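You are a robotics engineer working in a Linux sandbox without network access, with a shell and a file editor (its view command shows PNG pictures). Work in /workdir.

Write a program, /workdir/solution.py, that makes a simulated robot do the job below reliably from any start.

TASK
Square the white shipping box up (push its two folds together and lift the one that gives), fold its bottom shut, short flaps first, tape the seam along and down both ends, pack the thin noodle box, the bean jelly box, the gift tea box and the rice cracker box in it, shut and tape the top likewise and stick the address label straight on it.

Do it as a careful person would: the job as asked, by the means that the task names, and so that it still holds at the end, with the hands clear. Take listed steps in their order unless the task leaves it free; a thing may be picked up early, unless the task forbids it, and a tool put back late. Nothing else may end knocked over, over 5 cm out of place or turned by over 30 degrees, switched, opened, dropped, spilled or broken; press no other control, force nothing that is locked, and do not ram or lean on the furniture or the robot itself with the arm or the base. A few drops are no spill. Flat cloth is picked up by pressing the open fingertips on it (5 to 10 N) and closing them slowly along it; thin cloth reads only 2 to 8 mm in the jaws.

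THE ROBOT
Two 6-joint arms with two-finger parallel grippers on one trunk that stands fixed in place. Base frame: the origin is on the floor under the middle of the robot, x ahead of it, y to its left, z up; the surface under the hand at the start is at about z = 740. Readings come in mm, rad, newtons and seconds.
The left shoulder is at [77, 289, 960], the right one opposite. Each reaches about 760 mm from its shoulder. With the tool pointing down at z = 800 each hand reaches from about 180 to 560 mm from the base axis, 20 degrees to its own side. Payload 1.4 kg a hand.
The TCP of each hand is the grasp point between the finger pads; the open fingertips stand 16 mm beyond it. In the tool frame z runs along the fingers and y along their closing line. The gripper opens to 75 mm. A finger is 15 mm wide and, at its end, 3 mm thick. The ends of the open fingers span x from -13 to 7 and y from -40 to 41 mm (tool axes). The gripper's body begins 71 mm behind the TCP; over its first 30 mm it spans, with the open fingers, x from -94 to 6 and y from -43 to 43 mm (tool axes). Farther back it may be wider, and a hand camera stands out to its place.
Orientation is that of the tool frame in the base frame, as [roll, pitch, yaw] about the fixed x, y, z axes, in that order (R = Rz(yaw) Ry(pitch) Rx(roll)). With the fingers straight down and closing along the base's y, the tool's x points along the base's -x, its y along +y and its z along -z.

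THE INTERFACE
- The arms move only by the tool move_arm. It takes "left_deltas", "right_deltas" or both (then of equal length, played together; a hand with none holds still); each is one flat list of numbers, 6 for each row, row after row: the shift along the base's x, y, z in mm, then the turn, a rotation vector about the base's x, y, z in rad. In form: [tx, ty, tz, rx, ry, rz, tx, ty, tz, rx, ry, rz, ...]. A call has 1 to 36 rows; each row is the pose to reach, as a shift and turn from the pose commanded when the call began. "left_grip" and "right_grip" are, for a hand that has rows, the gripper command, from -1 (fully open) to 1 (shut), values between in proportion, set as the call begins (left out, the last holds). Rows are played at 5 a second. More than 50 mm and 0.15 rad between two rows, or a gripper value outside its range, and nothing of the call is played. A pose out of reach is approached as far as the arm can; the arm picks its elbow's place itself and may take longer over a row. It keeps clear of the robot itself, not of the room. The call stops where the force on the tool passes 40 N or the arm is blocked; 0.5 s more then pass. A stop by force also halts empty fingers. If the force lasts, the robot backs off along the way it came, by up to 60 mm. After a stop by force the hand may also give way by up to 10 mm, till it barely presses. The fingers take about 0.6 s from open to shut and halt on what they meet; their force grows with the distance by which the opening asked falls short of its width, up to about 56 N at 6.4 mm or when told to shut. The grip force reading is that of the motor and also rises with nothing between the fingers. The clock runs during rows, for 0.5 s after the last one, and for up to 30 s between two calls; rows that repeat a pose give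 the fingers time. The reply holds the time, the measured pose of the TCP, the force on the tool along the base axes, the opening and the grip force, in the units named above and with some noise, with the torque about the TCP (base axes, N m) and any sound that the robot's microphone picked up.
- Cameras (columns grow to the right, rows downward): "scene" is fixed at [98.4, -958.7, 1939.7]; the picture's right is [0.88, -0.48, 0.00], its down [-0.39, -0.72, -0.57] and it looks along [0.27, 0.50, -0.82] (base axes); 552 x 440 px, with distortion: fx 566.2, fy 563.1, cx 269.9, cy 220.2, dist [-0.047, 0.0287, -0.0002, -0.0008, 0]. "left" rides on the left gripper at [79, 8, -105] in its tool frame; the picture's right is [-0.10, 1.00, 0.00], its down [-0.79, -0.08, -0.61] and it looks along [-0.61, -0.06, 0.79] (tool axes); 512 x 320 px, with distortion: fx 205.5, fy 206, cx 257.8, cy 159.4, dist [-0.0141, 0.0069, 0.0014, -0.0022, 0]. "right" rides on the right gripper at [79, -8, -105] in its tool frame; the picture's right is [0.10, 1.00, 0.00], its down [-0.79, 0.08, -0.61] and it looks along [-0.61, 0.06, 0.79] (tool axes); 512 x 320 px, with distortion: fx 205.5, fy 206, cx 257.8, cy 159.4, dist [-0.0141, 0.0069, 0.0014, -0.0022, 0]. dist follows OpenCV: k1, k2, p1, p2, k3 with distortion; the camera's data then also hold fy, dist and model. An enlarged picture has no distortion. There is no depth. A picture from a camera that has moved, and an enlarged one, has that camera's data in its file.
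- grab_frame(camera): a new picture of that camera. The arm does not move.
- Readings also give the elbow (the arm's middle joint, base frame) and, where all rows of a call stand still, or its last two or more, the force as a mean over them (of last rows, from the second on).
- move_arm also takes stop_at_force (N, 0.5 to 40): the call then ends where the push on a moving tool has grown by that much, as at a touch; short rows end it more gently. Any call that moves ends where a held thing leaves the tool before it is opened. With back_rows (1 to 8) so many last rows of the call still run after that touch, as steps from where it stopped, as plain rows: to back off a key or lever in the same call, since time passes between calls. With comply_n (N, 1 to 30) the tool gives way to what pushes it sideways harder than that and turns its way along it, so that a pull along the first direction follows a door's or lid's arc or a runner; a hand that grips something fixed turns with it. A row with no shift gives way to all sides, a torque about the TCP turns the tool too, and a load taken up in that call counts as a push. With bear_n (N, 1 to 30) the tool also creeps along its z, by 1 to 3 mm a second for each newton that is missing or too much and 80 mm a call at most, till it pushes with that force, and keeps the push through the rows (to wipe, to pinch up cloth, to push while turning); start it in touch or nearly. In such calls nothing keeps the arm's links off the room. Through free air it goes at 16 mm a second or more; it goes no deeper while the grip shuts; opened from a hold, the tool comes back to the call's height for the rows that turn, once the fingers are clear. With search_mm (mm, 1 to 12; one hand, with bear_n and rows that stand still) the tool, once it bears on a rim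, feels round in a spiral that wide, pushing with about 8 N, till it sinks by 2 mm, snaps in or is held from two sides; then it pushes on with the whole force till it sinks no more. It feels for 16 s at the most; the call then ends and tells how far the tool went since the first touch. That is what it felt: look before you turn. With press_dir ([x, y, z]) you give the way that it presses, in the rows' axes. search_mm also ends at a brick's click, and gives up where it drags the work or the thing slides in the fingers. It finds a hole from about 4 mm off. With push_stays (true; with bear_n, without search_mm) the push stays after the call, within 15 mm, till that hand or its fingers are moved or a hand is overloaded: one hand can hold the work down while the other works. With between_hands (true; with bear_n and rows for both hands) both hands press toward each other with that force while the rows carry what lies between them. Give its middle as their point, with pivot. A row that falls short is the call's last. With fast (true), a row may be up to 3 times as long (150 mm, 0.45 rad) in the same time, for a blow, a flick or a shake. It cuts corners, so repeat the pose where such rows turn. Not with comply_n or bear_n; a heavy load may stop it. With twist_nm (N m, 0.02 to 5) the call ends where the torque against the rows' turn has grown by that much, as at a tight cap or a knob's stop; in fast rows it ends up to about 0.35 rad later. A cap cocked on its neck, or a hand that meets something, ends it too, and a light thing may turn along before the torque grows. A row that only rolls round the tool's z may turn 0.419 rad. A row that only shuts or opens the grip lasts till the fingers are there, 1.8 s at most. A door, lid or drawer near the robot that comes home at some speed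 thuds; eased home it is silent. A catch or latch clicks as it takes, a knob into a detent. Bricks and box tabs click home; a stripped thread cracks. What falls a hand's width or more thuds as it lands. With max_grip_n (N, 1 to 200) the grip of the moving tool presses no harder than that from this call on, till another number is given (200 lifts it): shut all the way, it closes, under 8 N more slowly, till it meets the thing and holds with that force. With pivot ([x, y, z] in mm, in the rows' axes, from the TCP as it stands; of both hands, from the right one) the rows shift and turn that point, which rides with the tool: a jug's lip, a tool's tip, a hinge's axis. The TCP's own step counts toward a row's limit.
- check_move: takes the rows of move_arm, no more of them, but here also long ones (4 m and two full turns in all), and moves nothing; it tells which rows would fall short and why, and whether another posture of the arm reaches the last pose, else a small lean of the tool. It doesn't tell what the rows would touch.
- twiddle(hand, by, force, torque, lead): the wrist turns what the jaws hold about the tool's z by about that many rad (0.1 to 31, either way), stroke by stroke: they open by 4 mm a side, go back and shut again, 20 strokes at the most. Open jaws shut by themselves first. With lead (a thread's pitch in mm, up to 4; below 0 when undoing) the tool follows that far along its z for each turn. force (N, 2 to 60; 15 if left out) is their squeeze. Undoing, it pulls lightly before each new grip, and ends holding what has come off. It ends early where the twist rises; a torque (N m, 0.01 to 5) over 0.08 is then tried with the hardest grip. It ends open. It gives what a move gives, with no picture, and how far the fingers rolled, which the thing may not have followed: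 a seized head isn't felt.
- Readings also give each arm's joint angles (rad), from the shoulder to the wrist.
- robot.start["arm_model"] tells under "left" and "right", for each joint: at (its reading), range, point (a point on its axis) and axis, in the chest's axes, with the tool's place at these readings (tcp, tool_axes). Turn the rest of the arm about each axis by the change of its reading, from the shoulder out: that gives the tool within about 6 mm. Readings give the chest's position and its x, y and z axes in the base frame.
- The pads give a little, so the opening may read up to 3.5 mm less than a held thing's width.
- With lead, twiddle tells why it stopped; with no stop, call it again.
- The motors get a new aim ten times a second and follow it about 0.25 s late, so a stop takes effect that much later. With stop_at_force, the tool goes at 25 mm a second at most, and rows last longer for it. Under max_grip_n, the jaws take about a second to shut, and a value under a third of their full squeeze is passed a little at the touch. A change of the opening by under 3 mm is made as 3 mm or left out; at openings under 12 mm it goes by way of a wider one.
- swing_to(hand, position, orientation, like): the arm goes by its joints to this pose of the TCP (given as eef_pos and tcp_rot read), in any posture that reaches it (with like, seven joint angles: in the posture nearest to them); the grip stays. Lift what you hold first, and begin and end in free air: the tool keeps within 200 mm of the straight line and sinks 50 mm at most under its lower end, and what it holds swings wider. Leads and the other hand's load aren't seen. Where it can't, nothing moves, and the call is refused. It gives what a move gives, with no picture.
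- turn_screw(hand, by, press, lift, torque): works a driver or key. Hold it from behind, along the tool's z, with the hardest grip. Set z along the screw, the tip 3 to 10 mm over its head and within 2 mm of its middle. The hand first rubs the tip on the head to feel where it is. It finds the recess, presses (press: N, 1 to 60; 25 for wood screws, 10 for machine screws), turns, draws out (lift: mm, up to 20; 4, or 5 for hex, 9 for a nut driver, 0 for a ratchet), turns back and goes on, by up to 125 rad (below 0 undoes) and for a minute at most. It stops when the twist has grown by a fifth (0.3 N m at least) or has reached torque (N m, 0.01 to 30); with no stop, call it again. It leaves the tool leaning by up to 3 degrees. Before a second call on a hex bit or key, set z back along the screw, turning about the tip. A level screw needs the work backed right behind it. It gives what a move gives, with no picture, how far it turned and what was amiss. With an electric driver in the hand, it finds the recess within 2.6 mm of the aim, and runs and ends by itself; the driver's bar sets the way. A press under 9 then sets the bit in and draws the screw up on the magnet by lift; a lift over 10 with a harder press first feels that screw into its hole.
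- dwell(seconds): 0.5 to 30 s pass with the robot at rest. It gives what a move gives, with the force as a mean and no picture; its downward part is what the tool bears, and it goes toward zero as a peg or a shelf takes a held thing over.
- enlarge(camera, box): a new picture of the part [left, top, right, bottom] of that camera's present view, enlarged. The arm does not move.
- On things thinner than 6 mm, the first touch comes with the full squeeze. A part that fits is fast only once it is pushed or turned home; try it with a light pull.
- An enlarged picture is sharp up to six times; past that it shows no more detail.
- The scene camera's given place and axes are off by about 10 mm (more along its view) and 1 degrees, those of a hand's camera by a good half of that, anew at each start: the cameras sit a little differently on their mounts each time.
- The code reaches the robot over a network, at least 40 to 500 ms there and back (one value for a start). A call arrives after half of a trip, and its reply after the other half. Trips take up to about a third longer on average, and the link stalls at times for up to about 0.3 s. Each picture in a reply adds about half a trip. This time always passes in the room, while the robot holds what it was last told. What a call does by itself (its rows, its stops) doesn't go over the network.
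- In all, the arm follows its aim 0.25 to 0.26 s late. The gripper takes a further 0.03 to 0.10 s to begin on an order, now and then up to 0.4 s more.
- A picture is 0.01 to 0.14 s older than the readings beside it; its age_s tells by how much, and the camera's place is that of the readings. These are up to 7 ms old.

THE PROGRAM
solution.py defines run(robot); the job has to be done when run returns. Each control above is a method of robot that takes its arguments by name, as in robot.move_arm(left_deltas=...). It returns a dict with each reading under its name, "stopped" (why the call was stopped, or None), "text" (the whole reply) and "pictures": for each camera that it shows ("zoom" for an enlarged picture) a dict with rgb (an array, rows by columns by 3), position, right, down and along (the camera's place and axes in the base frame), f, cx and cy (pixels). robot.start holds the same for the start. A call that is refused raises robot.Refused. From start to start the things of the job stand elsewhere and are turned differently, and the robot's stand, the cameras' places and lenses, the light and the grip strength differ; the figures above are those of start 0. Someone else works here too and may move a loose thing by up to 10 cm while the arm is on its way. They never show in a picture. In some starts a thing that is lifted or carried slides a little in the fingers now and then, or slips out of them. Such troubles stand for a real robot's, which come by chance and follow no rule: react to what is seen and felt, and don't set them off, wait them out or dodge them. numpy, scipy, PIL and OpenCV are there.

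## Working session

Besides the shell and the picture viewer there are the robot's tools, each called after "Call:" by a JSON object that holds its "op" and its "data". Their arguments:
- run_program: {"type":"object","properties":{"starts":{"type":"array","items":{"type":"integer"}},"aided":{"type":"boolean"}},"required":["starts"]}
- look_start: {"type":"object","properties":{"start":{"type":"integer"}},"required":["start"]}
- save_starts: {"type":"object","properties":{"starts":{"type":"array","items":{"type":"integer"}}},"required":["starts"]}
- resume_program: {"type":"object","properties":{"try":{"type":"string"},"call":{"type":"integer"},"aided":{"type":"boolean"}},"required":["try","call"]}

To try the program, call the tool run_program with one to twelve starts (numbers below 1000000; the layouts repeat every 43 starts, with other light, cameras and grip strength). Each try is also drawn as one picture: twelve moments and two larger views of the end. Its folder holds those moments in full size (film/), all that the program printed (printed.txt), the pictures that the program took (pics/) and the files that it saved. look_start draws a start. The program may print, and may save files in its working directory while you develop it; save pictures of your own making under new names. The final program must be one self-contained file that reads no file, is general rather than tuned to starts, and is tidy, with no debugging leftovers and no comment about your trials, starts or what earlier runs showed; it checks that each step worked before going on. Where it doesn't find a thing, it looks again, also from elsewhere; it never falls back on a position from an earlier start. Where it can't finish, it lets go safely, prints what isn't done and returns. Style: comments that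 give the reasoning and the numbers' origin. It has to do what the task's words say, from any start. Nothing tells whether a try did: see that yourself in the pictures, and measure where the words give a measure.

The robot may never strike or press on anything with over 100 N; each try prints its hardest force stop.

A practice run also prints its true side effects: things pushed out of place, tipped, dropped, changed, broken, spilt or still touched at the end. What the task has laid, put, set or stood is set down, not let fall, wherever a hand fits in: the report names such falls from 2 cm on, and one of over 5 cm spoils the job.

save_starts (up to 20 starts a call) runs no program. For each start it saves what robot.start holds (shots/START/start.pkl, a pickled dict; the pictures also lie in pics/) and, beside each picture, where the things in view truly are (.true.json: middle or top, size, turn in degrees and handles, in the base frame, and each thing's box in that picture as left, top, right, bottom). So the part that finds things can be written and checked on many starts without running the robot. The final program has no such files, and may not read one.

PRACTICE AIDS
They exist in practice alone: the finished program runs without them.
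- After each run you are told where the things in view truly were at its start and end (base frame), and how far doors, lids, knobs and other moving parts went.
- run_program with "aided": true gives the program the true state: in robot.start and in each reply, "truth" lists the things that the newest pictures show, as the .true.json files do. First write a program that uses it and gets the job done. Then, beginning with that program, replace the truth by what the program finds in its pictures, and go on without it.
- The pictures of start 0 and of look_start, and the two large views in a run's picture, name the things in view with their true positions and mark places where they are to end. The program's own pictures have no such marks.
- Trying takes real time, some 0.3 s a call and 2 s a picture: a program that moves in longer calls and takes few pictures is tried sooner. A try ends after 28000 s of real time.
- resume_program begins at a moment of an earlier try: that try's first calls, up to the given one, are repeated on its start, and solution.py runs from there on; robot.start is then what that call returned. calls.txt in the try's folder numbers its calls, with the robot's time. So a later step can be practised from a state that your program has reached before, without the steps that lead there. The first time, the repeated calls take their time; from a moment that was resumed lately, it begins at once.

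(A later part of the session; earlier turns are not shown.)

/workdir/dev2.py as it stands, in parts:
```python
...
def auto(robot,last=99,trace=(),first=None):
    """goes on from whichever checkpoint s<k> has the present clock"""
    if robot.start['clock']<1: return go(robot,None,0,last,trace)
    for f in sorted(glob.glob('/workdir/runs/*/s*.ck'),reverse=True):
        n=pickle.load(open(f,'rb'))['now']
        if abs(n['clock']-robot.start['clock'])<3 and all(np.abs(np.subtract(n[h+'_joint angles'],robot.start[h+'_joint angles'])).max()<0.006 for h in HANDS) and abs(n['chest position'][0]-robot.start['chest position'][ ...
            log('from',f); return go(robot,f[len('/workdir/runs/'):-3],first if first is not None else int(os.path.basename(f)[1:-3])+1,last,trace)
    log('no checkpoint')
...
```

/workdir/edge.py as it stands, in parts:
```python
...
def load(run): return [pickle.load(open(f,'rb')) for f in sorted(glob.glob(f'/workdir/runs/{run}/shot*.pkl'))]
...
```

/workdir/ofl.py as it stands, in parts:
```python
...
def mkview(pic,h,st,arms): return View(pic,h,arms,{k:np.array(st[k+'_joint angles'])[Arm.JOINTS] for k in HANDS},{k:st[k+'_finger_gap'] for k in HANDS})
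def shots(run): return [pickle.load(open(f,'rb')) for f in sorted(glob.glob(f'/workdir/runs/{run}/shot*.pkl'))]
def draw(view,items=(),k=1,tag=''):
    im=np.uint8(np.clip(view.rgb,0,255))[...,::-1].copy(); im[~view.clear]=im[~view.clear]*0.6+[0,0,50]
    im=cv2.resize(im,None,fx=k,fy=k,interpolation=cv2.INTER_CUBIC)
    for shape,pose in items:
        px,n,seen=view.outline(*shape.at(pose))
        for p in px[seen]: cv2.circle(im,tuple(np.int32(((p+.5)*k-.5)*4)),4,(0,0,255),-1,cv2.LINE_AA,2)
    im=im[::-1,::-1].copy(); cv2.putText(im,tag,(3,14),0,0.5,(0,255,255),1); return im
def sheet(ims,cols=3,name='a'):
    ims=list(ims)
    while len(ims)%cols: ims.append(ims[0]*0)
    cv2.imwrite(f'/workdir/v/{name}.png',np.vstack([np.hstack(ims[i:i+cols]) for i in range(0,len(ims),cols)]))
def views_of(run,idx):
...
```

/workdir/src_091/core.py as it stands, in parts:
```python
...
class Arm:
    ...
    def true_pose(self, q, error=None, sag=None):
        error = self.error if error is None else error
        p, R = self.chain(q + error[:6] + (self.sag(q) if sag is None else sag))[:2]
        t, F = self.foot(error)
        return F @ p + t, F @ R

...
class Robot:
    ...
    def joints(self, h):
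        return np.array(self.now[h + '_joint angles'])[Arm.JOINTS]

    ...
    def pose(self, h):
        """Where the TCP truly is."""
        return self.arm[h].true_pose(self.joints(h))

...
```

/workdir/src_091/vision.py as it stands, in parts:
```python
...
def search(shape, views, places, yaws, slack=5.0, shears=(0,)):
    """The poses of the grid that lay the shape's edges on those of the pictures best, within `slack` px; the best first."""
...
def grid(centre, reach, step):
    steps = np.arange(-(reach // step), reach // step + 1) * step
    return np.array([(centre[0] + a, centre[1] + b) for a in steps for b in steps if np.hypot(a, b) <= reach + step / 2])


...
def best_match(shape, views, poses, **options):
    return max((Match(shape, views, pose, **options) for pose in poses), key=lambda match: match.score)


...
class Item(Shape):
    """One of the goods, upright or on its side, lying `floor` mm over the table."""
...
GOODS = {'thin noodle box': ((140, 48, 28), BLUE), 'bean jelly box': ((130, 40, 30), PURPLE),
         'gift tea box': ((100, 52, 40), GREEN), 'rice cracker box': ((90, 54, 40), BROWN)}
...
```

Call:
{"op": "resume_program", "data": {"try": "091_start90", "call": 181, "aided": true}}

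```text
start 90: the program crashed; ended at 375 s after 0 calls; force stops 0; side effects: none; picture: runs/093_start90/film.png
truly, at the start (base frame, mm): white shipping box middle [461.0, -236.0, 742.0], turned -78.0 degrees; thin noodle box middle [654.0, 105.0, 754.0], turned 172.0 degrees; white shipping box inside top [417.0, -245.0, 828.0], turned -78.0 degrees; bean jelly box middle [566.0, 243.0, 755.0], turned -169.0 degrees; gift tea box middle [514.0, -11.0, 760.0], turned -47.0 degrees; rice cracker box middle [389.0, -20.0, 760.0], turned 130.0 degrees; address label middle [675.0, -54.0, 815.0], turned -74.0 degrees; white shipping box left bottom flap middle [365.0, -220.0, 749.0], turned to 0.0 degrees (shut 90.0, open 0.0); white shipping box front bottom flap middle [369.0, -255.0, 742.0], turned to 0.0 degrees (shut 90.0, open 0.0); white shipping box left wall middle [453.0, -201.0, 749.0], turned to 2.0 degrees (shut 90.0, open 0.0); white shipping box back bottom flap middle [404.0, -421.0, 752.0], turned to 0.0 degrees (shut 90.0, open 0.0); white shipping box left top flap middle [541.0, -183.0, 749.0], turned to 0.0 degrees (shut 90.0, open 0.0); white shipping box back wall middle [496.0, -402.0, 752.0], turned to 178.0 degrees (shut 90.0, open 0.0); white shipping box front top flap middle [552.0, -216.0, 742.0], turned to 0.0 degrees (shut 90.0, open 0.0); white shipping box back top flap middle [588.0, -382.0, 752.0], turned to 0.0 degrees (shut 90.0, open 0.0)
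truly, at the end (base frame, mm): white shipping box middle [346.0, -275.0, 876.0], turned -90.0 degrees; thin noodle box middle [654.0, 105.0, 754.0], turned 172.0 degrees; bean jelly box middle [566.0, 243.0, 755.0], turned -169.0 degrees; gift tea box middle [514.0, -11.0, 760.0], turned -47.0 degrees; rice cracker box middle [389.0, -20.0, 760.0], turned 130.0 degrees; address label middle [675.0, -54.0, 815.0], turned -74.0 degrees; white shipping box right wall middle [433.0, -397.0, 876.0], turned to 89.5 degrees (shut 90.0, open 0.0); white shipping box right bottom flap middle [433.0, -354.0, 926.0], turned to 87.0 degrees (shut 90.0, open 0.0); white shipping box front bottom flap middle [379.0, -275.0, 955.0], turned to 50.1 degrees (shut 90.0, open 0.0); white shipping box right top flap middle [433.0, -397.0, 787.0], turned to -0.0 degrees (shut 90.0, open 0.0); white shipping box back bottom flap middle [494.0, -276.0, 962.0], turned to 36.1 degrees (shut 90.0, open 0.0); blue tape gun middle [323.0, -745.0, 769.0], turned 3.0 degrees; white shipping box back wall middle [519.0, -276.0, 876.0], turned to 90.5 degrees (shut 90.0, open 0.0); white shipping box front top flap middle [346.0, -275.0, 783.0], turned to 0.1 degrees (shut 90.0, open 0.0); white shipping box left bottom flap middle [432.0, -197.0, 925.0], turned to 87.6 degrees (shut 90.0, open 0.0); white shipping box back top flap middle [518.0, -276.0, 783.0], turned to 1.4 degrees (shut 90.0, open 0.0)
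truly, parts that move: white shipping box left bottom flap turns from 90 (shut) to 0 (open) degrees: 0 at the start, 0 to 99.4 on the way, 87.6 at the end; white shipping box front bottom flap turns from 90 (shut) to 0 (open) degrees: 0 at the start, -0.4 to 90.3 on the way, 50.1 at the end; white shipping box left wall turns from 90 (shut) to 0 (open) degrees: 2 at the start, 2 to 135 on the way, 89.5 at the end; white shipping box back bottom flap turns from 90 (shut) to 0 (open) degrees: 0 at the start, 0 to 73.6 on the way, 36.1 at the end; white shipping box left top flap turns from 90 (shut) to 0 (open) degrees: 0 at the start, 0 to 0 on the way, 0 at the end; white shipping box back wall turns from 90 (shut) to 0 (open) degrees: 178 at the start, 45 to 178 on the way, 90.5 at the end; white shipping box front top flap turns from 90 (shut) to 0 (open) degrees: 0 at the start, 0 to 1.3 on the way, 0.1 at the end; white shipping box back top flap turns from 90 (shut) to 0 (open) degrees: 0 at the start, 0 to 2.1 on the way, 1.4 at the end
Traceback (most recent call last):
  File "solution.py", line 3, in run
    def run(robot): auto(robot)
                    ~~~~^^^^^^^
  File "/workdir/dev2.py", line 78, in auto
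    log('from',f); return go(robot,f[len('/workdir/runs/'):-3],first if first is not None else int(os.path.basename(f)[1:-3])+1,last,trace)
                                                                                               ~~~^^^^^^^^^^^^^^^^^^^^^^^^^^^
ValueError: invalid literal for int() with base 10: 'trip189_187'
```

```bash
cd /workdir && sed -i "s#glob.glob('/workdir/runs/\*/s\*.ck')#glob.glob('/workdir/runs/*/s[0-9]*.ck')#" dev2.py && grep -n "s\[0-9\]" dev2.py | cut -c1-120; cat /tmp/mc3.txt | tail -3 | cut -c1-500
```

```text
75:    for f in sorted(glob.glob('/workdir/runs/*/s[0-9]*.ck'),reverse=True):
24 first bean jelly box [322.6 -89.8  -3.4] make_way-55.0 feeder 120 box 38 1
24 first bean jelly box [ 284.2 -105.1   -4.8] make_way-55.0 feeder 161 box 21 1
24 relay rice cracker box [ 435.2 -103.6 -186.3] make_way-55.0 feeder 33 box 16 1
```

Call:
{"op": "resume_program", "data": {"try": "091_start90", "call": 181, "aided": true}}

```text
start 90: the program ran to its end; ended at 4361 s after 2410 calls; force stops 0; side effects: none; picture: runs/094_start90/film.png
truly, at the start (base frame, mm): white shipping box middle [461.0, -236.0, 742.0], turned -78.0 degrees; thin noodle box middle [654.0, 105.0, 754.0], turned 172.0 degrees; white shipping box inside top [417.0, -245.0, 828.0], turned -78.0 degrees; bean jelly box middle [566.0, 243.0, 755.0], turned -169.0 degrees; gift tea box middle [514.0, -11.0, 760.0], turned -47.0 degrees; rice cracker box middle [389.0, -20.0, 760.0], turned 130.0 degrees; address label middle [675.0, -54.0, 815.0], turned -74.0 degrees; white shipping box left bottom flap middle [365.0, -220.0, 749.0], turned to 0.0 degrees (shut 90.0, open 0.0); white shipping box front bottom flap middle [369.0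, -255.0, 742.0], turned to 0.0 degrees (shut 90.0, open 0.0); white shipping box left wall middle [453.0, -201.0, 749.0], turned to 2.0 degrees (shut 90.0, open 0.0); white shipping box back bottom flap middle [404.0, -421.0, 752.0], turned to 0.0 degrees (shut 90.0, open 0.0); white shipping box left top flap middle [541.0, -183.0, 749.0], turned to 0.0 degrees (shut 90.0, open 0.0); white shipping box back wall middle [496.0, -402.0, 752.0], turned to 178.0 degrees (shut 90.0, open 0.0); white shipping box front top flap middle [552.0, -216.0, 742.0], turned to 0.0 degrees (shut 90.0, open 0.0); white shipping box back top flap middle [588.0, -382.0, 752.0], turned to 0.0 degrees (shut 90.0, open 0.0)
truly, at the end (base frame, mm): white shipping box middle [336.0, -276.0, 792.0], turned 88.0 degrees; thin noodle box middle [451.0, -284.0, 791.0], turned 89.0 degrees; bean jelly box middle [456.0, -281.0, 762.0], turned 88.0 degrees; gift tea box middle [514.0, -11.0, 760.0], turned -47.0 degrees; rice cracker box middle [390.0, -276.0, 767.0], turned 88.0 degrees; address label middle [675.0, -54.0, 815.0], turned -74.0 degrees; white shipping box left top flap middle [418.0, -401.0, 882.0], turned to 0.0 degrees (shut 90.0, open 0.0); white shipping box left wall middle [418.0, -401.0, 792.0], turned to 89.5 degrees (shut 90.0, open 0.0); white shipping box front top flap middle [337.0, -276.0, 886.0], turned to 0.5 degrees (shut 90.0, open 0.0); blue tape gun middle [328.0, -745.0, 769.0], turned 3.0 degrees; white shipping box back top flap middle [510.0, -282.0, 886.0], turned to -0.4 degrees (shut 90.0, open 0.0); white shipping box left bottom flap middle [420.0, -358.0, 746.0], turned to 89.9 degrees (shut 90.0, open 0.0); white shipping box back wall middle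 [510.0, -282.0, 792.0], turned to 90.5 degrees (shut 90.0, open 0.0); white shipping box back bottom flap middle [467.0, -280.0, 742.0], turned to 90.2 degrees (shut 90.0, open 0.0); white shipping box right top flap middle [428.0, -157.0, 882.0], turned to 0.0 degrees (shut 90.0, open 0.0)
truly, parts that move: white shipping box left bottom flap turns from 90 (shut) to 0 (open) degrees: 0 at the start, 0 to 90 on the way, 89.9 at the end; white shipping box front bottom flap turns from 90 (shut) to 0 (open) degrees: 0 at the start, 0 to 90.3 on the way, 90.2 at the end; white shipping box left wall turns from 90 (shut) to 0 (open) degrees: 2 at the start, 2 to 89.5 on the way, 89.5 at the end; white shipping box back bottom flap turns from 90 (shut) to 0 (open) degrees: 0 at the start, 0 to 90.3 on the way, 90.2 at the end; white shipping box left top flap turns from 90 (shut) to 0 (open) degrees: 0 at the start, 0 to 0 on the way, 0 at the end; white shipping box back wall turns from 90 (shut) to 0 (open) degrees: 178 at the start, 90.5 to 178 on the way, 90.5 at the end; white shipping box front top flap turns from 90 (shut) to 0 (open) degrees: 0 at the start, -0.9 to 0.5 on the way, 0.5 at the end; white shipping box back top flap turns from 90 (shut) to 0 (open) degrees: 0 at the start, -0.4 to 2.4 on the way, -0.4 at the end
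Trouble with packing: the hands do not get at the thin noodle box and the gift tea box
Trouble with packing: the hands do not get at the gift tea box
Trouble with packing: the hands do not get at the gift tea box
Trouble with packing: the hands do not get at the gift tea box
```

```bash
cd /workdir && grep -aE "tape gun|gun lies|shift gun|put_in|hand_on|make_way|draw_near|tug|FAILED|straighten|==|DONE|gripped|MOVED" runs/094_start90/log.txt | sed 's/np.float64//g' | cut -c1-190 | head -75; grep -aE "put_in|hand_on|make_way|draw_near|tug" runs/081_start47/log.txt | sed 's/np.float64//g' | cut -c1-150; ps aux | grep mc.py | head -2
```

```text
== 6 taping the bottom
[196 410s]    find the tape gun (array([ 302.8, -749.9,    3.3,    0. ]), 36, 49, 21)
[259 564s]    find the tape gun (array([ 307.9, -747.7,    3.2,    0. ]), 33, 49, 18)
== 7 turning the box over
== 8 packing
[347 718s] hand_on thin noodle box (-1, (44.0), (0.0), (-0.0), (0.0)) [ 386.   85. -195.]
[371 759s]    MOVED [('thin noodle box', array([627.7,  99.5, 171.1]), array([638.4,  95.5, 170.1]))]
[374 759s] hand_on thin noodle box (-1, (44.0), (0.0), (-0.0), (0.0)) [ 386.   85. -195.]
[395 798s]    MOVED [('thin noodle box', array([544.7, 117.6, 171. ]), array([638.8,  96.3, 169.9]))]
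[398 798s] hand_on thin noodle box (-1, (44.0), (0.0), (-0.0), (0.0)) [ 386.   85. -195.]
[422 840s]    MOVED [('thin noodle box', array([537.9, 118.4, 170.8]), array([638.7,  95.2,  -9.7]))]
[425 840s] hand_on thin noodle box (1, (44.0), (-0.0), (-0.0), (0.0)) [386.  85. -15.]
[448 882s]    MOVED [('thin noodle box', array([541.2, 117.1, 171. ]), array([639.1,  95.6, 170.4]))]
[451 882s] hand_on thin noodle box (-1, (44.0), (0.0), (-0.0), (0.0)) [ 386.   85. -195.]
[475 924s]    MOVED [('thin noodle box', array([602.9, 107.1, 171. ]), array([638.8,  95.5, 170.3]))]
[478 924s] hand_on thin noodle box (-1, (44.0), (0.0), (-0.0), (0.0)) [ 386.   85. -195.]
[501 965s]    MOVED [('thin noodle box', array([629.5,  99.2, 171.1]), array([639.1,  95.7, 170.3]))]
[504 965s] hand_on bean jelly box (1, (12.0), (-0.0), (-0.0), (0.0)) [386.  65. -15.]
[515 985s] gripped bean jelly box 39.7 40.0
[531 1006s] put_in bean jelly box (1, (0.0), (0.0), (0.0), (0.0))
[541 1024s] gripped bean jelly box 39.7 40.0
[561 1052s] put_in gift tea box (1, (-0.0), (-0.0), (0.0), (-0.0))
[580 1088s]    MOVED [('gift tea box', array([508.6, -11.2, 134.2]), array([497.8, -18. , 132.8]))]
[583 1088s] put_in gift tea box (1, (-0.0), (-0.0), (0.0), (-0.0))
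[602 1126s]    MOVED [('gift tea box', array([509.3, -10.7, 134.2]), array([497.6, -17.5, 132.9]))]
[605 1126s] put_in gift tea box (1, (-0.0), (-0.0), (0.0), (-0.0))
[624 1164s]    MOVED [('gift tea box', array([508.1, -11. , 134.1]), array([497.7, -17.3, 132.9]))]
[627 1164s] put_in gift tea box (1, (-0.0), (-0.0), (0.0), (-0.0))
[646 1202s]    MOVED [('gift tea box', array([509.5, -10.9, 134.2]), array([498. , -17.7, 132.9]))]
[649 1202s] put_in gift tea box (1, (-0.0), (-0.0), (0.0), (-0.0))
[668 1240s]    MOVED [('gift tea box', array([508.5, -11.3, 134. ]), array([498.2, -17.1, 132.9]))]
[671 1240s] put_in gift tea box (1, (-0.0), (-0.0), (0.0), (-0.0))
[690 1277s]    MOVED [('gift tea box', array([509. , -10.1, 134.1]), array([497.6, -17.3, 132.8]))]
[693 1277s] put_in rice cracker box (1, (0.0), (-0.0), (-0.0), (0.0))
[704 1298s] gripped rice cracker box 52.2 54.0
[722 1322s] hand_on thin noodle box (-1, (44.0), (0.0), (-0.0), (0.0)) [ 386.  -35. -210.]
[746 1360s]    MOVED [('thin noodle box', array([631.9,  98.1, 171.1]), array([638.8,  95.7, 170.2]))]
[749 1360s] hand_on thin noodle box (-1, (44.0), (0.0), (-0.0), (0.0)) [ 386.  -35. -210.]
[771 1398s]    MOVED [('thin noodle box', array([541.1, 117.3, 170.9]), array([638.6,  95.5, 170.2]))]
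[774 1398s] hand_on thin noodle box (-1, (44.0), (0.0), (-0.0), (0.0)) [ 386.  -35. -210.]
[798 1439s]    MOVED [('thin noodle box', array([542.7, 116.4, 171. ]), array([638.8,  95.6, 170.2]))]
[801 1439s] hand_on thin noodle box (-1, (44.0), (0.0), (-0.0), (0.0)) [ 386.  -35. -210.]
[820 1475s]    MOVED [('thin noodle box', array([628. , 100.6,  -8. ]), array([638.9,  95.7,  -9.8]))]
[823 1475s] hand_on thin noodle box (1, (44.0), (-0.0), (-0.0), (0.0)) [386. -35. -30.]
[846 1514s]    MOVED [('thin noodle box', array([630.9,  98.3, 171. ]), array([638.7,  95.6, 170. ]))]
[849 1514s] hand_on thin noodle box (-1, (44.0), (0.0), (-0.0), (0.0)) [ 386.  -35. -210.]
[873 1553s]    MOVED [('thin noodle box', array([540.1, 117.2,  -7.6]), array([638.5,  95.7,  -9.7]))]
[876 1553s] put_in gift tea box (1, (-0.0), (-0.0), (0.0), (-0.0))
[895 1591s]    MOVED [('gift tea box', array([509. , -10.6, 134.1]), array([497.5, -17.7, 132.8]))]
[898 1591s] put_in gift tea box (1, (-0.0), (-0.0), (0.0), (-0.0))
[917 1628s]    MOVED [('gift tea box', array([508.7, -10.7, 133.8]), array([497.5, -17.6, 132.6]))]
[920 1628s] put_in gift tea box (1, (-0.0), (-0.0), (0.0), (-0.0))
[939 1666s]    MOVED [('gift tea box', array([509.6, -10.7, 134.1]), array([497.6, -17.7, 132.7]))]
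FAILED Trouble('the hands do not get at the thin noodle box and the gift tea box') attempt:436 pack:302
[959 1691s] put_in gift tea box (1, (-0.0), (-0.0), (0.0), (-0.0))
[978 1728s]    MOVED [('gift tea box', array([507.8, -10.9, 133.7]), array([497.5, -17.7, 132.7]))]
[981 1728s] put_in gift tea box (1, (-0.0), (-0.0), (0.0), (-0.0))
[1000 1765s]    MOVED [('gift tea box', array([508.3, -11. , 134. ]), array([497.8, -18. , 132.8]))]
[1003 1765s] put_in gift tea box (1, (-0.0), (-0.0), (0.0), (-0.0))
[1022 1802s]    MOVED [('gift tea box', array([508.5, -11.2, 134. ]), array([497.7, -17.7, 132.7]))]
[1025 1802s] hand_on thin noodle box (1, (44.0), (-0.0), (-0.0), (0.0)) [386. -35. -30.]
[1048 1841s]    MOVED [('thin noodle box', array([540. , 117.1, 171. ]), array([638.7,  96. , 170.2]))]
[1051 1841s] hand_on thin noodle box (-1, (44.0), (0.0), (-0.0), (0.0)) [ 386.  -35. -210.]
[1060 1859s] gripped thin noodle box 47.4 48.0
[1075 1879s] put_in thin noodle box (-1, (0.0), (-0.0), (0.0), (0.0))
[1084 1897s] gripped thin noodle box 47.4 48.0
[1105 1925s] put_in gift tea box (1, (-0.0), (-0.0), (0.0), (-0.0))
[1124 1960s]    MOVED [('gift tea box', array([508. , -11.1, 133.7]), array([497.7, -18. , 132.8]))]
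[1127 1960s] put_in gift tea box (1, (-0.0), (-0.0), (0.0), (-0.0))
[1146 1996s]    MOVED [('gift tea box', array([508.3, -11.2, 134. ]), array([497.7, -17.8, 132.7]))]
[1149 1996s] put_in gift tea box (1, (-0.0), (-0.0), (0.0), (-0.0))
[1168 2032s]    MOVED [('gift tea box', array([507.8, -11.1, 133.8]), array([497.7, -17.7, 132.7]))]
[1171 2032s] put_in gift tea box (1, (-0.0), (-0.0), (0.0), (-0.0))
[1190 2068s]    MOVED [('gift tea box', array([508. , -11.1, 133.9]), array([498. , -17.7, 132.8]))]
[1193 2068s] put_in gift tea box (1, (-0.0), (-0.0), (0.0), (-0.0))
[343 789s] hand_on thin noodle box (-1, (44.0), (0.0), (0.0)) [ 386.   85. -195.]
[366 830s] put_in thin noodle box (1, (-0.0), (-0.0), (-0.0))
[400 899s] hand_on thin noodle box (-1, (0.0), (0.0), (0.0)) [ 386.   85. -195.]
[425 939s] put_in thin noodle box (1, (-0.0), (-0.0), (-0.0))
[453 987s] hand_on bean jelly box (1, (12.0), (-0.0), (0.0)) [386.  85. -15.]
[479 1029s] put_in bean jelly box (-1, (-0.0), (0.0), (-0.0))
[508 1078s] put_in gift tea box (1, (-0.0), (-0.0), (-0.0))
[516 1094s] hand_on gift tea box (-1, (24.0), (-0.0), (0.0)) [ 426.   45. -210.]
[542 1136s] put_in gift tea box (-1, (0.0), (-0.0), (0.0))
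[550 1153s] put_in gift tea box (1, (-0.0), (-0.0), (-0.0))
[577 1199s] put_in rice cracker box (1, (0.0), (-0.0), (0.0))
agent    21516  0.0  0.0   4320  2664 ?        S    07:42   0:00 grep mc.py
```

```bash
cd /workdir && grep -a -A12 "^\[347 718s\] hand_on" runs/094_start90/log.txt | cut -c1-170;  grep -a -A4 "^\[374 759s\] hand_on\|^\[398 798s\] hand_on\|^\[561 1052s\] put_in" runs/094_start90/log.txt | cut -c1-170; cat > t40.py <<'E'
import warnings; warnings.simplefilter('ignore')
from ofl import *
from steps3 import *
R='094_start90'
P=[(i,p) for i,p in enumerate(shots(R)) if 'still_there' in p['tag']]
idx=[i for i,p in P if 347<=p['call']<=385 or 561<=p['call']<=570]
V=views_of(R,idx); print([p['call'] for i,p in P if i in idx])
sheet([draw(v,[(Item('thin noodle box'),(638.7,95.6,170.2)),(Item('gift tea box'),(508,-11,134))],1) for v in V])
E
python3 t40.py
```

```text
[347 718s] hand_on thin noodle box (-1, np.float64(44.0), np.float64(0.0), np.float64(-0.0), np.float64(0.0)) [ 386.   85. -195.]
[350 727s]    follow thin noodle box (array([627.7,  99.5, 171.1]), (140, 48, 28), 23, 41, 11)
[355 732s]    follow thin noodle box (array([626.9, 100.1, 169.3]), (140, 48, 28), 19, 56, 0)
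[371 759s]    follow thin noodle box (array([638.4,  95.5, 170.1]), (140, 48, 28), 151, 218, 80)
[371 759s]    follow bean jelly box (array([553.7, 236.4,   9.8]), (130, 40, 30), 129, 219, 36)
[371 759s]    follow gift tea box (array([497.5, -17.5, 132.9]), (100, 52, 40), 143, 230, 69)
[371 759s]    follow rice cracker box (array([372.4, -26. , 128.8]), (90, 54, 40), 135, 204, 73)
[371 759s]    MOVED [('thin noodle box', array([627.7,  99.5, 171.1]), array([638.4,  95.5, 170.1]))]
[371 759s] box
   ang  backB=90 backT=0 backW=90 frontB=90 frontT=0 leftB=90 leftT=0 leftW=90 rightT=0 ('box', [336.0, -276.0, 792.0], 88.0, 90)
[374 759s]    find the carton (array([ 404.9, -281.8,  -92.4,    0. ]), 156, 287, 56)
[374 759s] hand_on thin noodle box (-1, np.float64(44.0), np.float64(0.0), np.float64(-0.0), np.float64(0.0)) [ 386.   85. -195.]
[377 769s]    follow thin noodle box (array([629.1,  99.8, 170.3]), (140, 48, 28), 29, 41, 17)
[374 759s] hand_on thin noodle box (-1, np.float64(44.0), np.float64(0.0), np.float64(-0.0), np.float64(0.0)) [ 386.   85. -195.]
[377 769s]    follow thin noodle box (array([629.1,  99.8, 170.3]), (140, 48, 28), 29, 41, 17)
[379 771s]    follow thin noodle box (array([544.7, 117.6, 171. ]), (140, 28, 48), 26, 31, 16)
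[395 798s]    follow thin noodle box (array([638.8,  96.3, 169.9]), (140, 48, 28), 161, 216, 87)
[395 798s]    follow bean jelly box (array([553.4, 236.7,  10.4]), (130, 40, 30), 136, 219, 42)
--
[398 798s] hand_on thin noodle box (-1, np.float64(44.0), np.float64(0.0), np.float64(-0.0), np.float64(0.0)) [ 386.   85. -195.]
[401 808s]    follow thin noodle box (array([628.3, 100.5, 170.1]), (140, 48, 28), 25, 41, 13)
[406 813s]    follow thin noodle box (array([537.9, 118.4, 170.8]), (140, 28, 48), 14, 29, 5)
[422 840s]    follow thin noodle box (array([638.7,  95.2,  -9.7]), (140, 48, 28), 139, 217, 67)
[422 840s]    follow bean jelly box (array([554.2, 236.2,   9.7]), (130, 40, 30), 127, 219, 33)
--
[561 1052s] put_in gift tea box (1, np.float64(-0.0), np.float64(-0.0), np.float64(0.0), np.float64(-0.0))
[564 1060s]    follow gift tea box (array([508.6, -11.2, 134.2]), (100, 52, 40), 33, 44, 19)
[580 1088s]    follow thin noodle box (array([639. ,  95.9, 170.5]), (140, 48, 28), 161, 275, 66)
[580 1088s]    follow gift tea box (array([497.8, -18. , 132.8]), (100, 52, 40), 140, 230, 66)
[580 1088s]    follow rice cracker box (array([372.6, -26.3, 128.7]), (90, 54, 40), 134, 204, 71)
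[350, 355, 377, 379, 564]
```

View /workdir/v/a.png

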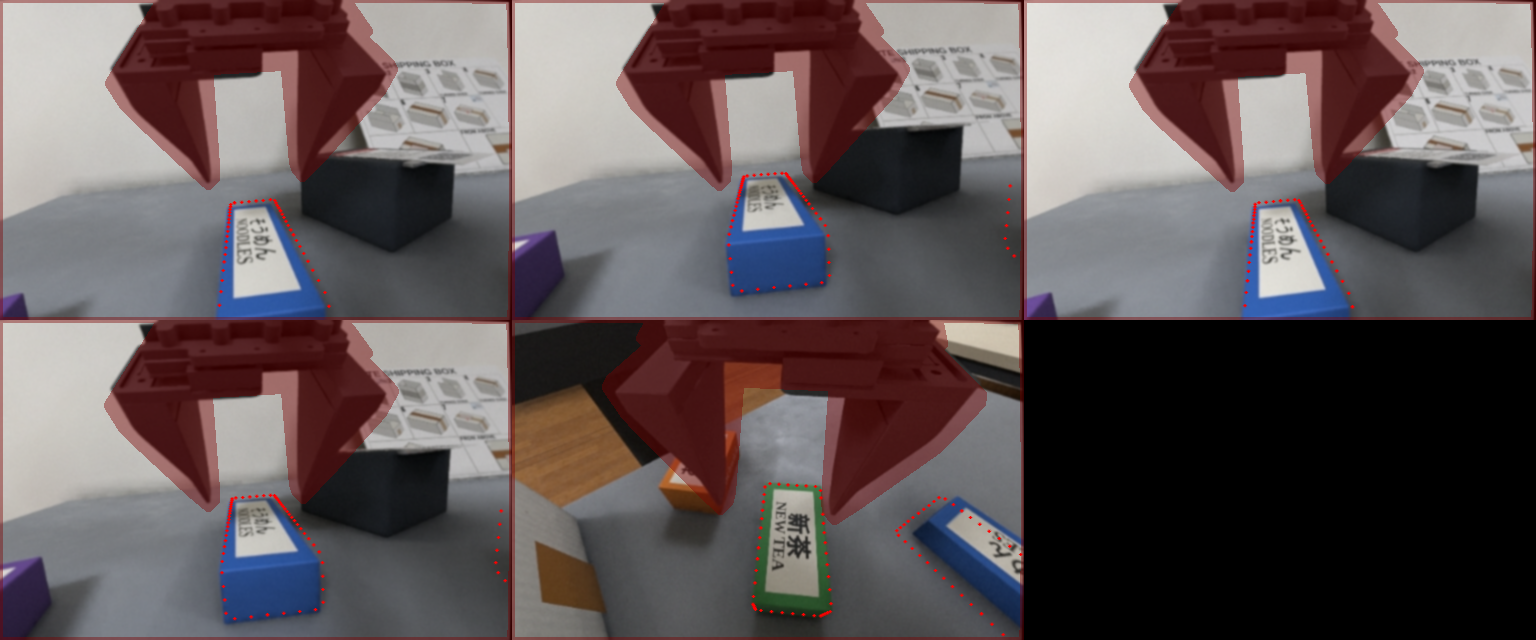

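```bash
cd /workdir && cat > t41.py <<'E'
import warnings; warnings.simplefilter('ignore')
from ofl import *
from steps3 import *
import os
rows=[]
for d in sorted(glob.glob('runs/09[0-4]_*')+glob.glob('runs/089_*'))[int(sys.argv[1])::2]:
    cks=glob.glob(d+'/*.ck')
    if not cks: continue
    arms=pickle.load(open(cks[0],'rb'))['arm']; n=0
    for f in sorted(glob.glob(d+'/shot*.pkl'))[:420]:
        p=pickle.load(open(f,'rb'))
        if 'still_there' not in p['tag']: continue
        h=p['cam']
        for k in HANDS: arms[k].error=p['error'][k]; arms[k].load=p['load'][k]
        v=mkview(p,h,p['state'],arms); tcp,R=arms[h].true_pose(v.joints[h])
        name=min((k for k in GOODS if k in p['truth']),key=lambda k:np.linalg.norm(p['truth'][k]['centre'][:2]-tcp[:2])); t=p['truth'][name]
        if np.linalg.norm(t['centre'][:2]-tcp[:2])>45 or t.get('tilt',0)>5: continue
        g=vec(*tcp[:2],t['yaw']); S=Item(name)
        poses=search(S,[v],grid(g,30,6),g[2]+np.arange(-9,10,3),4)
        out=[]
        for spread in ((15,15,8),(15,15,8,0,4),(15,15,8,0,4,1.5,1.5)):
            m=best_match(S,[v],poses,spread=spread); out.append((m.hits,m.seen,*(m.pose[:3]-[*t['centre'][:2],t['yaw']]),m.pose[4]))
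        rows.append((d[5:],p['call'],h,name,round(np.degrees(np.arccos(-R[2,2]))),round(tcp[2]-TABLE),np.array(out)))
pickle.dump(rows,open(f'/tmp/rows{sys.argv[1]}.pkl','wb'))
E
(python3 t41.py 0 &) ; python3 t41.py 1; sleep 20; python3 - <<'E'
import pickle,numpy as np
np.set_printoptions(precision=1,suppress=True,linewidth=220)
R=pickle.load(open('/tmp/rows0.pkl','rb'))+pickle.load(open('/tmp/rows1.pkl','rb'))
A=np.array([r[-1] for r in R]); sh=A[:,:,0]/A[:,:,1]
print(len(R)); print(np.percentile(sh,[1,5,20,50],axis=0)*100); print(np.percentile(A[:,:,0],[1,5,20,50],axis=0))
print('diff', np.percentile(np.linalg.norm(A[:,1,2:4]-A[:,0,2:4],axis=1),[50,90,99]), 'height',np.percentile(A[:,1,5],[1,10,50,90,99]))
for k in np.argsort(sh[:,0])[:26]: print(*R[k][:-1],*[f'{int(o[0])}/{int(o[1])} {o[2:]}' for o in A[k]])
E
```

```text
332
[[ 48.8  73.8  74.3]
 [ 54.3  82.6  87. ]
 [ 76.1  91.4  97.8]
 [ 91.3  98.  100. ]]
[[22.3 28.9 32.6]
 [25.  36.  37. ]
 [34.  40.  41.2]
 [42.  46.  46. ]]
diff [ 0.2  2.9 10.9] height [-3.2 -1.9  0.5  3.1  5.7]
094_start90 355 left thin noodle box 44 58 25/56 [-21.7  -7.1  -1.1   0. ] 53/56 [-14.4  -7.3  -1.1  -2.8] 56/56 [-14.7  -7.1  -1.   -3. ]
089_start48 535 left thin noodle box 14 93 21/47 [ 9.9  6.3 -2.7  0. ] 31/31 [ 4.9 -3.5 -0.5 12. ] 34/34 [ 5.  -3.1 -0.5 11.8]
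094_start90 782 left thin noodle box 44 61 26/54 [-25.   -4.7   1.3   0. ] 55/56 [-14.6  -7.6  -1.1  -2.8] 56/56 [-14.9  -7.3  -1.   -2.9]
094_start90 406 left thin noodle box 44 59 27/56 [-18.3  -7.7  -1.3   0. ] 54/56 [-14.7  -7.4  -1.   -3.1] 56/56 [-15.   -7.2  -1.   -3.4]
089_start48 555 left thin noodle box 14 93 23/46 [11.3  7.  -0.2  0. ] 32/32 [ 5.3 -3.4 -0.3 12.5] 32/32 [ 6.2 -0.9 -0.7 11.2]
094_start90 485 left thin noodle box 44 59 28/56 [-17.3  -6.9  -1.3   0. ] 54/56 [-14.4  -6.8  -1.   -2.6] 56/56 [-14.7  -6.6  -1.   -2.7]
094_start90 857 left thin noodle box 44 59 28/56 [-17.4  -7.2  -1.4   0. ] 54/56 [-14.5  -6.8  -1.   -2.5] 56/56 [-14.9  -6.6  -1.   -2.7]
094_start90 379 left thin noodle box 44 60 28/56 [-17.3  -7.5  -1.2   0. ] 55/56 [-14.4  -7.3  -1.   -2.7] 56/56 [-14.7  -7.2  -0.9  -2.8]
094_start90 830 left thin noodle box 44 59 28/56 [-17.5  -7.6  -1.4   0. ] 53/56 [-14.6  -7.4  -1.1  -2.4] 56/56 [-14.9  -7.2  -1.   -2.7]
094_start90 755 left thin noodle box 44 60 28/56 [-17.5  -7.6  -1.4   0. ] 53/56 [-14.6  -7.3  -1.1  -2.5] 55/56 [-14.9  -7.   -1.   -2.8]
094_start90 730 left thin noodle box 44 59 28/56 [-17.2  -7.7  -1.4   0. ] 54/56 [-14.5  -7.4  -1.1  -2.3] 55/56 [-14.8  -7.2  -1.   -2.6]
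094_start90 459 left thin noodle box 44 60 29/56 [-16.3  -7.1  -1.3   0. ] 55/56 [-14.   -6.8  -1.   -2.1] 56/56 [-14.3  -6.7  -0.9  -2.3]
094_start90 432 left thin noodle box 44 59 29/56 [-16.8  -7.3  -1.3   0. ] 55/56 [-14.2  -7.   -1.   -2.3] 56/56 [-14.6  -6.8  -0.9  -2.4]
089_start48 412 left gift tea box 0 97 24/46 [ 9.5 -7.3 -0.1  0. ] 44/46 [ 9.7 -6.7 -0.3  4.9] 45/46 [10.2 -5.8 -0.2  6.3]
091_start87 512 left rice cracker box 0 97 24/46 [-4.1 -3.5 -0.4  0. ] 38/46 [-4.7 -2.8 -0.3  3.5] 40/46 [-4.9 -2.8 -0.4  3.7]
094_start90 454 left thin noodle box 44 83 22/41 [-25.6  -4.2  -2.    0. ] 41/41 [-17.7  -5.6  -0.9  -2.8] 44/45 [-11.   -6.7  -1.   -3.6]
091_start87 552 left rice cracker box 0 97 25/46 [-3.5 -3.7 -0.6  0. ] 39/46 [-4.1 -3.  -0.5  3.6] 41/46 [-4.6 -3.1 -0.5  3.8]
091_start97 450 left rice cracker box 12 96 25/46 [-8.1 -2.9  0.8  0. ] 45/46 [-8.2 -2.4 -0.   5.4] 45/46 [-9.2 -2.3 -0.4  5.8]
091_start87 532 left rice cracker box 0 97 25/46 [-3.6 -3.4 -0.4  0. ] 39/46 [-4.3 -2.6 -0.3  3.8] 42/46 [-4.8 -2.8 -0.4  4.1]
091_start97 452 left rice cracker box 12 76 25/46 [-6.8 -2.9 -1.   0. ] 41/46 [-7.7 -2.7 -0.1  3.8] 42/46 [-8.4 -1.8 -0.3  4.8]
091_start87 439 left gift tea box 12 100 15/27 [22.1 13.9 -0.7  0. ] 17/29 [16.7 10.3 -1.1  2.4] 17/29 [16.8 10.4 -1.1  2.2]
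089_start70 384 left thin noodle box 12 86 25/45 [ 6.6 -7.9 -2.   0. ] 25/45 [23.  -8.8 -1.7 -6.4] 17/33 [-57.1  -5.7  -2.    1.3]
094_start90 752 left thin noodle box 44 84 23/41 [-25.6  -4.5  -1.9   0. ] 43/43 [-16.4  -6.3  -1.   -3. ] 43/43 [-15.8  -6.3  -1.   -3. ]
089_start56 343 left thin noodle box 12 88 23/41 [-7.2 -1.5  0.   0. ] 40/40 [-12.6  -0.8  -0.3   4.4] 39/39 [-12.9  -0.8  -0.3   4.5]
094_start90 377 left thin noodle box 44 85 23/41 [-24.9  -5.7  -0.9   0. ] 42/43 [-17.1  -6.7  -1.   -2.7] 43/43 [-16.   -6.9  -1.   -2.7]
094_start90 428 left thin noodle box 44 84 23/41 [-26.   -5.6  -0.9   0. ] 43/43 [-16.6  -6.7  -1.   -3.1] 43/43 [-15.7  -6.8  -1.   -3.1]
```

```bash
cd /workdir && python3 - <<'E'
import pickle,numpy as np
np.set_printoptions(precision=1,suppress=True,linewidth=220)
R=pickle.load(open('/tmp/rows0.pkl','rb'))+pickle.load(open('/tmp/rows1.pkl','rb'))
A=np.array([r[-1] for r in R]); sh=A[:,:,0]/A[:,:,1]
for k in np.argsort(sh[:,1])[:9]: print(*R[k][:-1],*[f'{int(o[0])}/{int(o[1])} {o[2:]}' for o in A[k]])
import glob,re,collections
D=collections.defaultdict(list)
for f in glob.glob('runs/0[89]*/log.txt'):
    for l in open(f,errors='ignore'):
        m=re.search(r'find (the [a-z ]+?) \(array.*\), (\d+), (\d+), (-?\d+)\)',l)
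        if m: D[m[1],int(m[3])<70].append((int(m[2])/max(1,int(m[3])),int(m[2]),f[5:-8]))
for k,v in sorted(D.items()):
    v.sort(); print(k,len(v),np.percentile([x[0]*100 for x in v],[0,1,5,20,50]),'hits',np.percentile([x[1] for x in v],[0,1,5,20]),[(round(x[0],2),x[2]) for x in v[:4]])
E
cat > t40.py <<'E'
import warnings; warnings.simplefilter('ignore')
from ofl import *
from steps3 import *
ims=[]
for R,c,name in (('089_start70',384,'thin noodle box'),('091_start87',439,'gift tea box'),('089_start48',535,'thin noodle box')):
    P=shots(R); i=[i for i,p in enumerate(P) if p['call']==c][0]; t=P[i]['truth'][name]
    ims.append(draw(views_of(R,[i])[0],[(Item(name),(*t['centre'][:2],t['yaw']))],1))
sheet(ims)
E
python3 t40.py
```

```text
089_start70 384 left thin noodle box 12 86 25/45 [ 6.6 -7.9 -2.   0. ] 25/45 [23.  -8.8 -1.7 -6.4] 17/33 [-57.1  -5.7  -2.    1.3]
091_start87 439 left gift tea box 12 100 15/27 [22.1 13.9 -0.7  0. ] 17/29 [16.7 10.3 -1.1  2.4] 17/29 [16.8 10.4 -1.1  2.2]
089_start62 545 left bean jelly box 12 91 27/42 [-2.3 20.   0.4  0. ] 26/42 [-2.1 20.   0.2  3.2] 26/42 [-2.1 20.1  0.2  3. ]
091_start94 509 right thin noodle box 1 87 40/56 [-8.9 -1.5 -1.1  0. ] 41/56 [-9.  -1.6 -1.2  2.8] 48/56 [-9.6 -1.1 -1.2  3.2]
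091_start98 375 right thin noodle box 1 88 55/56 [4.1 5.9 1.2 0. ] 42/56 [1.4 4.9 1.2 2.1] 42/56 [1.3 4.9 1.2 2.2]
090_start109 464 right gift tea box 0 75 37/46 [ 5.5 10.9  1.5  0. ] 35/46 [ 5.5 10.9  1.5 -0.6] 40/46 [ 4.9 11.   1.7  0.9]
091_start94 514 right thin noodle box 0 62 44/56 [-8.8 -1.  -1.2  0. ] 43/56 [-8.8 -1.  -1.2  2. ] 52/56 [-9.3 -0.8 -1.2  2.4]
089_start56 367 right thin noodle box 0 87 39/56 [-9.9  1.3 -0.7  0. ] 43/56 [-9.5  0.9 -0.4  2.5] 46/56 [-10.5   0.4  -0.3   3.3]
092_start96 508 right rice cracker box 0 75 35/46 [-1.3 -2.1 -1.1  0. ] 36/46 [-1.7 -2.4 -1.   1.6] 40/46 [-2.  -2.1 -0.9  1.5]
('the bean jelly box', False) 57 [49.5 52.6 56.6 68.5 80.8] hits [ 55.   75.7  97.  117.2] [(0.49, '090_start109'), (0.55, '090_start109'), (0.56, '091_start103'), (0.57, '091_start102')]
('the bean jelly box', True) 157 [66.  69.5 76.  86.  90. ] hits [20.  29.1 33.  39. ] [(0.66, '080_start54'), (0.69, '089_start48'), (0.7, '080_start47'), (0.7, '080_start47')]
('the carton', False) 1992 [ 6.9 40.9 45.2 50.8 56.8] hits [  7.  113.9 131.  149. ] [(0.07, '089_start109'), (0.1, '089_start109'), (0.1, '089_start109'), (0.11, '089_start109')]
('the carton', True) 8 [11.1 11.1 11.2 11.8 14.5] hits [6.  6.  6.  6.8] [(0.11, '089_start109'), (0.11, '089_start109'), (0.12, '089_start109'), (0.14, '089_start109')]
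('the flat carton', False) 175 [79.8 80.8 84.9 91.6 96.8] hits [131.  135.  158.7 175. ] [(0.8, '091_start90'), (0.8, '080_start16'), (0.81, '091_start100'), (0.82, '081_start30')]
('the gift tea box', False) 55 [60.6 61.3 65.1 71.4 81.5] hits [ 90.   94.9 100.  108.4] [(0.61, '081_start29'), (0.62, '091_start90'), (0.64, '091_start100'), (0.66, '089_start48')]
('the gift tea box', True) 58 [52.2 57.1 71.2 89.1 97.8] hits [24.  25.1 31.4 39.4] [(0.52, '089_start48'), (0.61, '081_start47'), (0.68, '081_start47'), (0.72, '080_start18')]
('the label', False) 96 [40.5 42.9 51.1 59.  71.8] hits [47.  48.9 59.  66. ] [(0.41, '091_start100'), (0.43, '089_start48'), (0.45, '081_start29'), (0.48, '081_start25')]
('the label', True) 1 [76.5 76.5 76.5 76.5 76.5] hits [52. 52. 52. 52.] [(0.76, '091_start100')]
('the label on the carton', False) 40 [91.3 92.2 94.5 95.7 97.8] hits [84.  84.8 87.  88. ] [(0.91, '081_start25'), (0.93, '089_start48'), (0.95, '081_start28'), (0.95, '091_start103')]
('the rice cracker box', False) 55 [44.6 46.7 53.9 65.8 76. ] hits [48.  59.3 78.8 98. ] [(0.45, '081_start29'), (0.49, '089_start109'), (0.5, '091_start100'), (0.56, '088_start23')]
('the rice cracker box', True) 64 [58.7 60.1 65.2 79.6 93.5] hits [27.  27.6 30.  36. ] [(0.59, '080_start54'), (0.61, '089_start56'), (0.61, '089_start62'), (0.65, '081_start25')]
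('the tape gun', False) 61 [43.9 44.1 45.5 63.5 68.3] hits [41.  41.6 43.  87. ] [(0.44, '091_start90'), (0.44, '091_start90'), (0.45, '091_start90'), (0.45, '091_start90')]
('the tape gun', True) 400 [53.8 60.9 65.3 70.6 80. ] hits [10. 20. 31. 35.] [(0.54, '089_start46'), (0.55, '080_start43'), (0.59, '080_start43'), (0.61, '091_start86')]
('the thin noodle box', False) 67 [25.3 34.5 48.5 58.4 73.9] hits [19.  33.5 56.  99. ] [(0.25, '091_start94'), (0.39, '081_start47'), (0.43, '089_start109'), (0.48, '091_start94')]
('the thin noodle box', True) 96 [37.  42.3 55.9 75.  96.1] hits [ 9.  15.7 21.5 36. ] [(0.37, '089_start48'), (0.43, '089_start48'), (0.47, '089_start109'), (0.54, '089_start48')]
```

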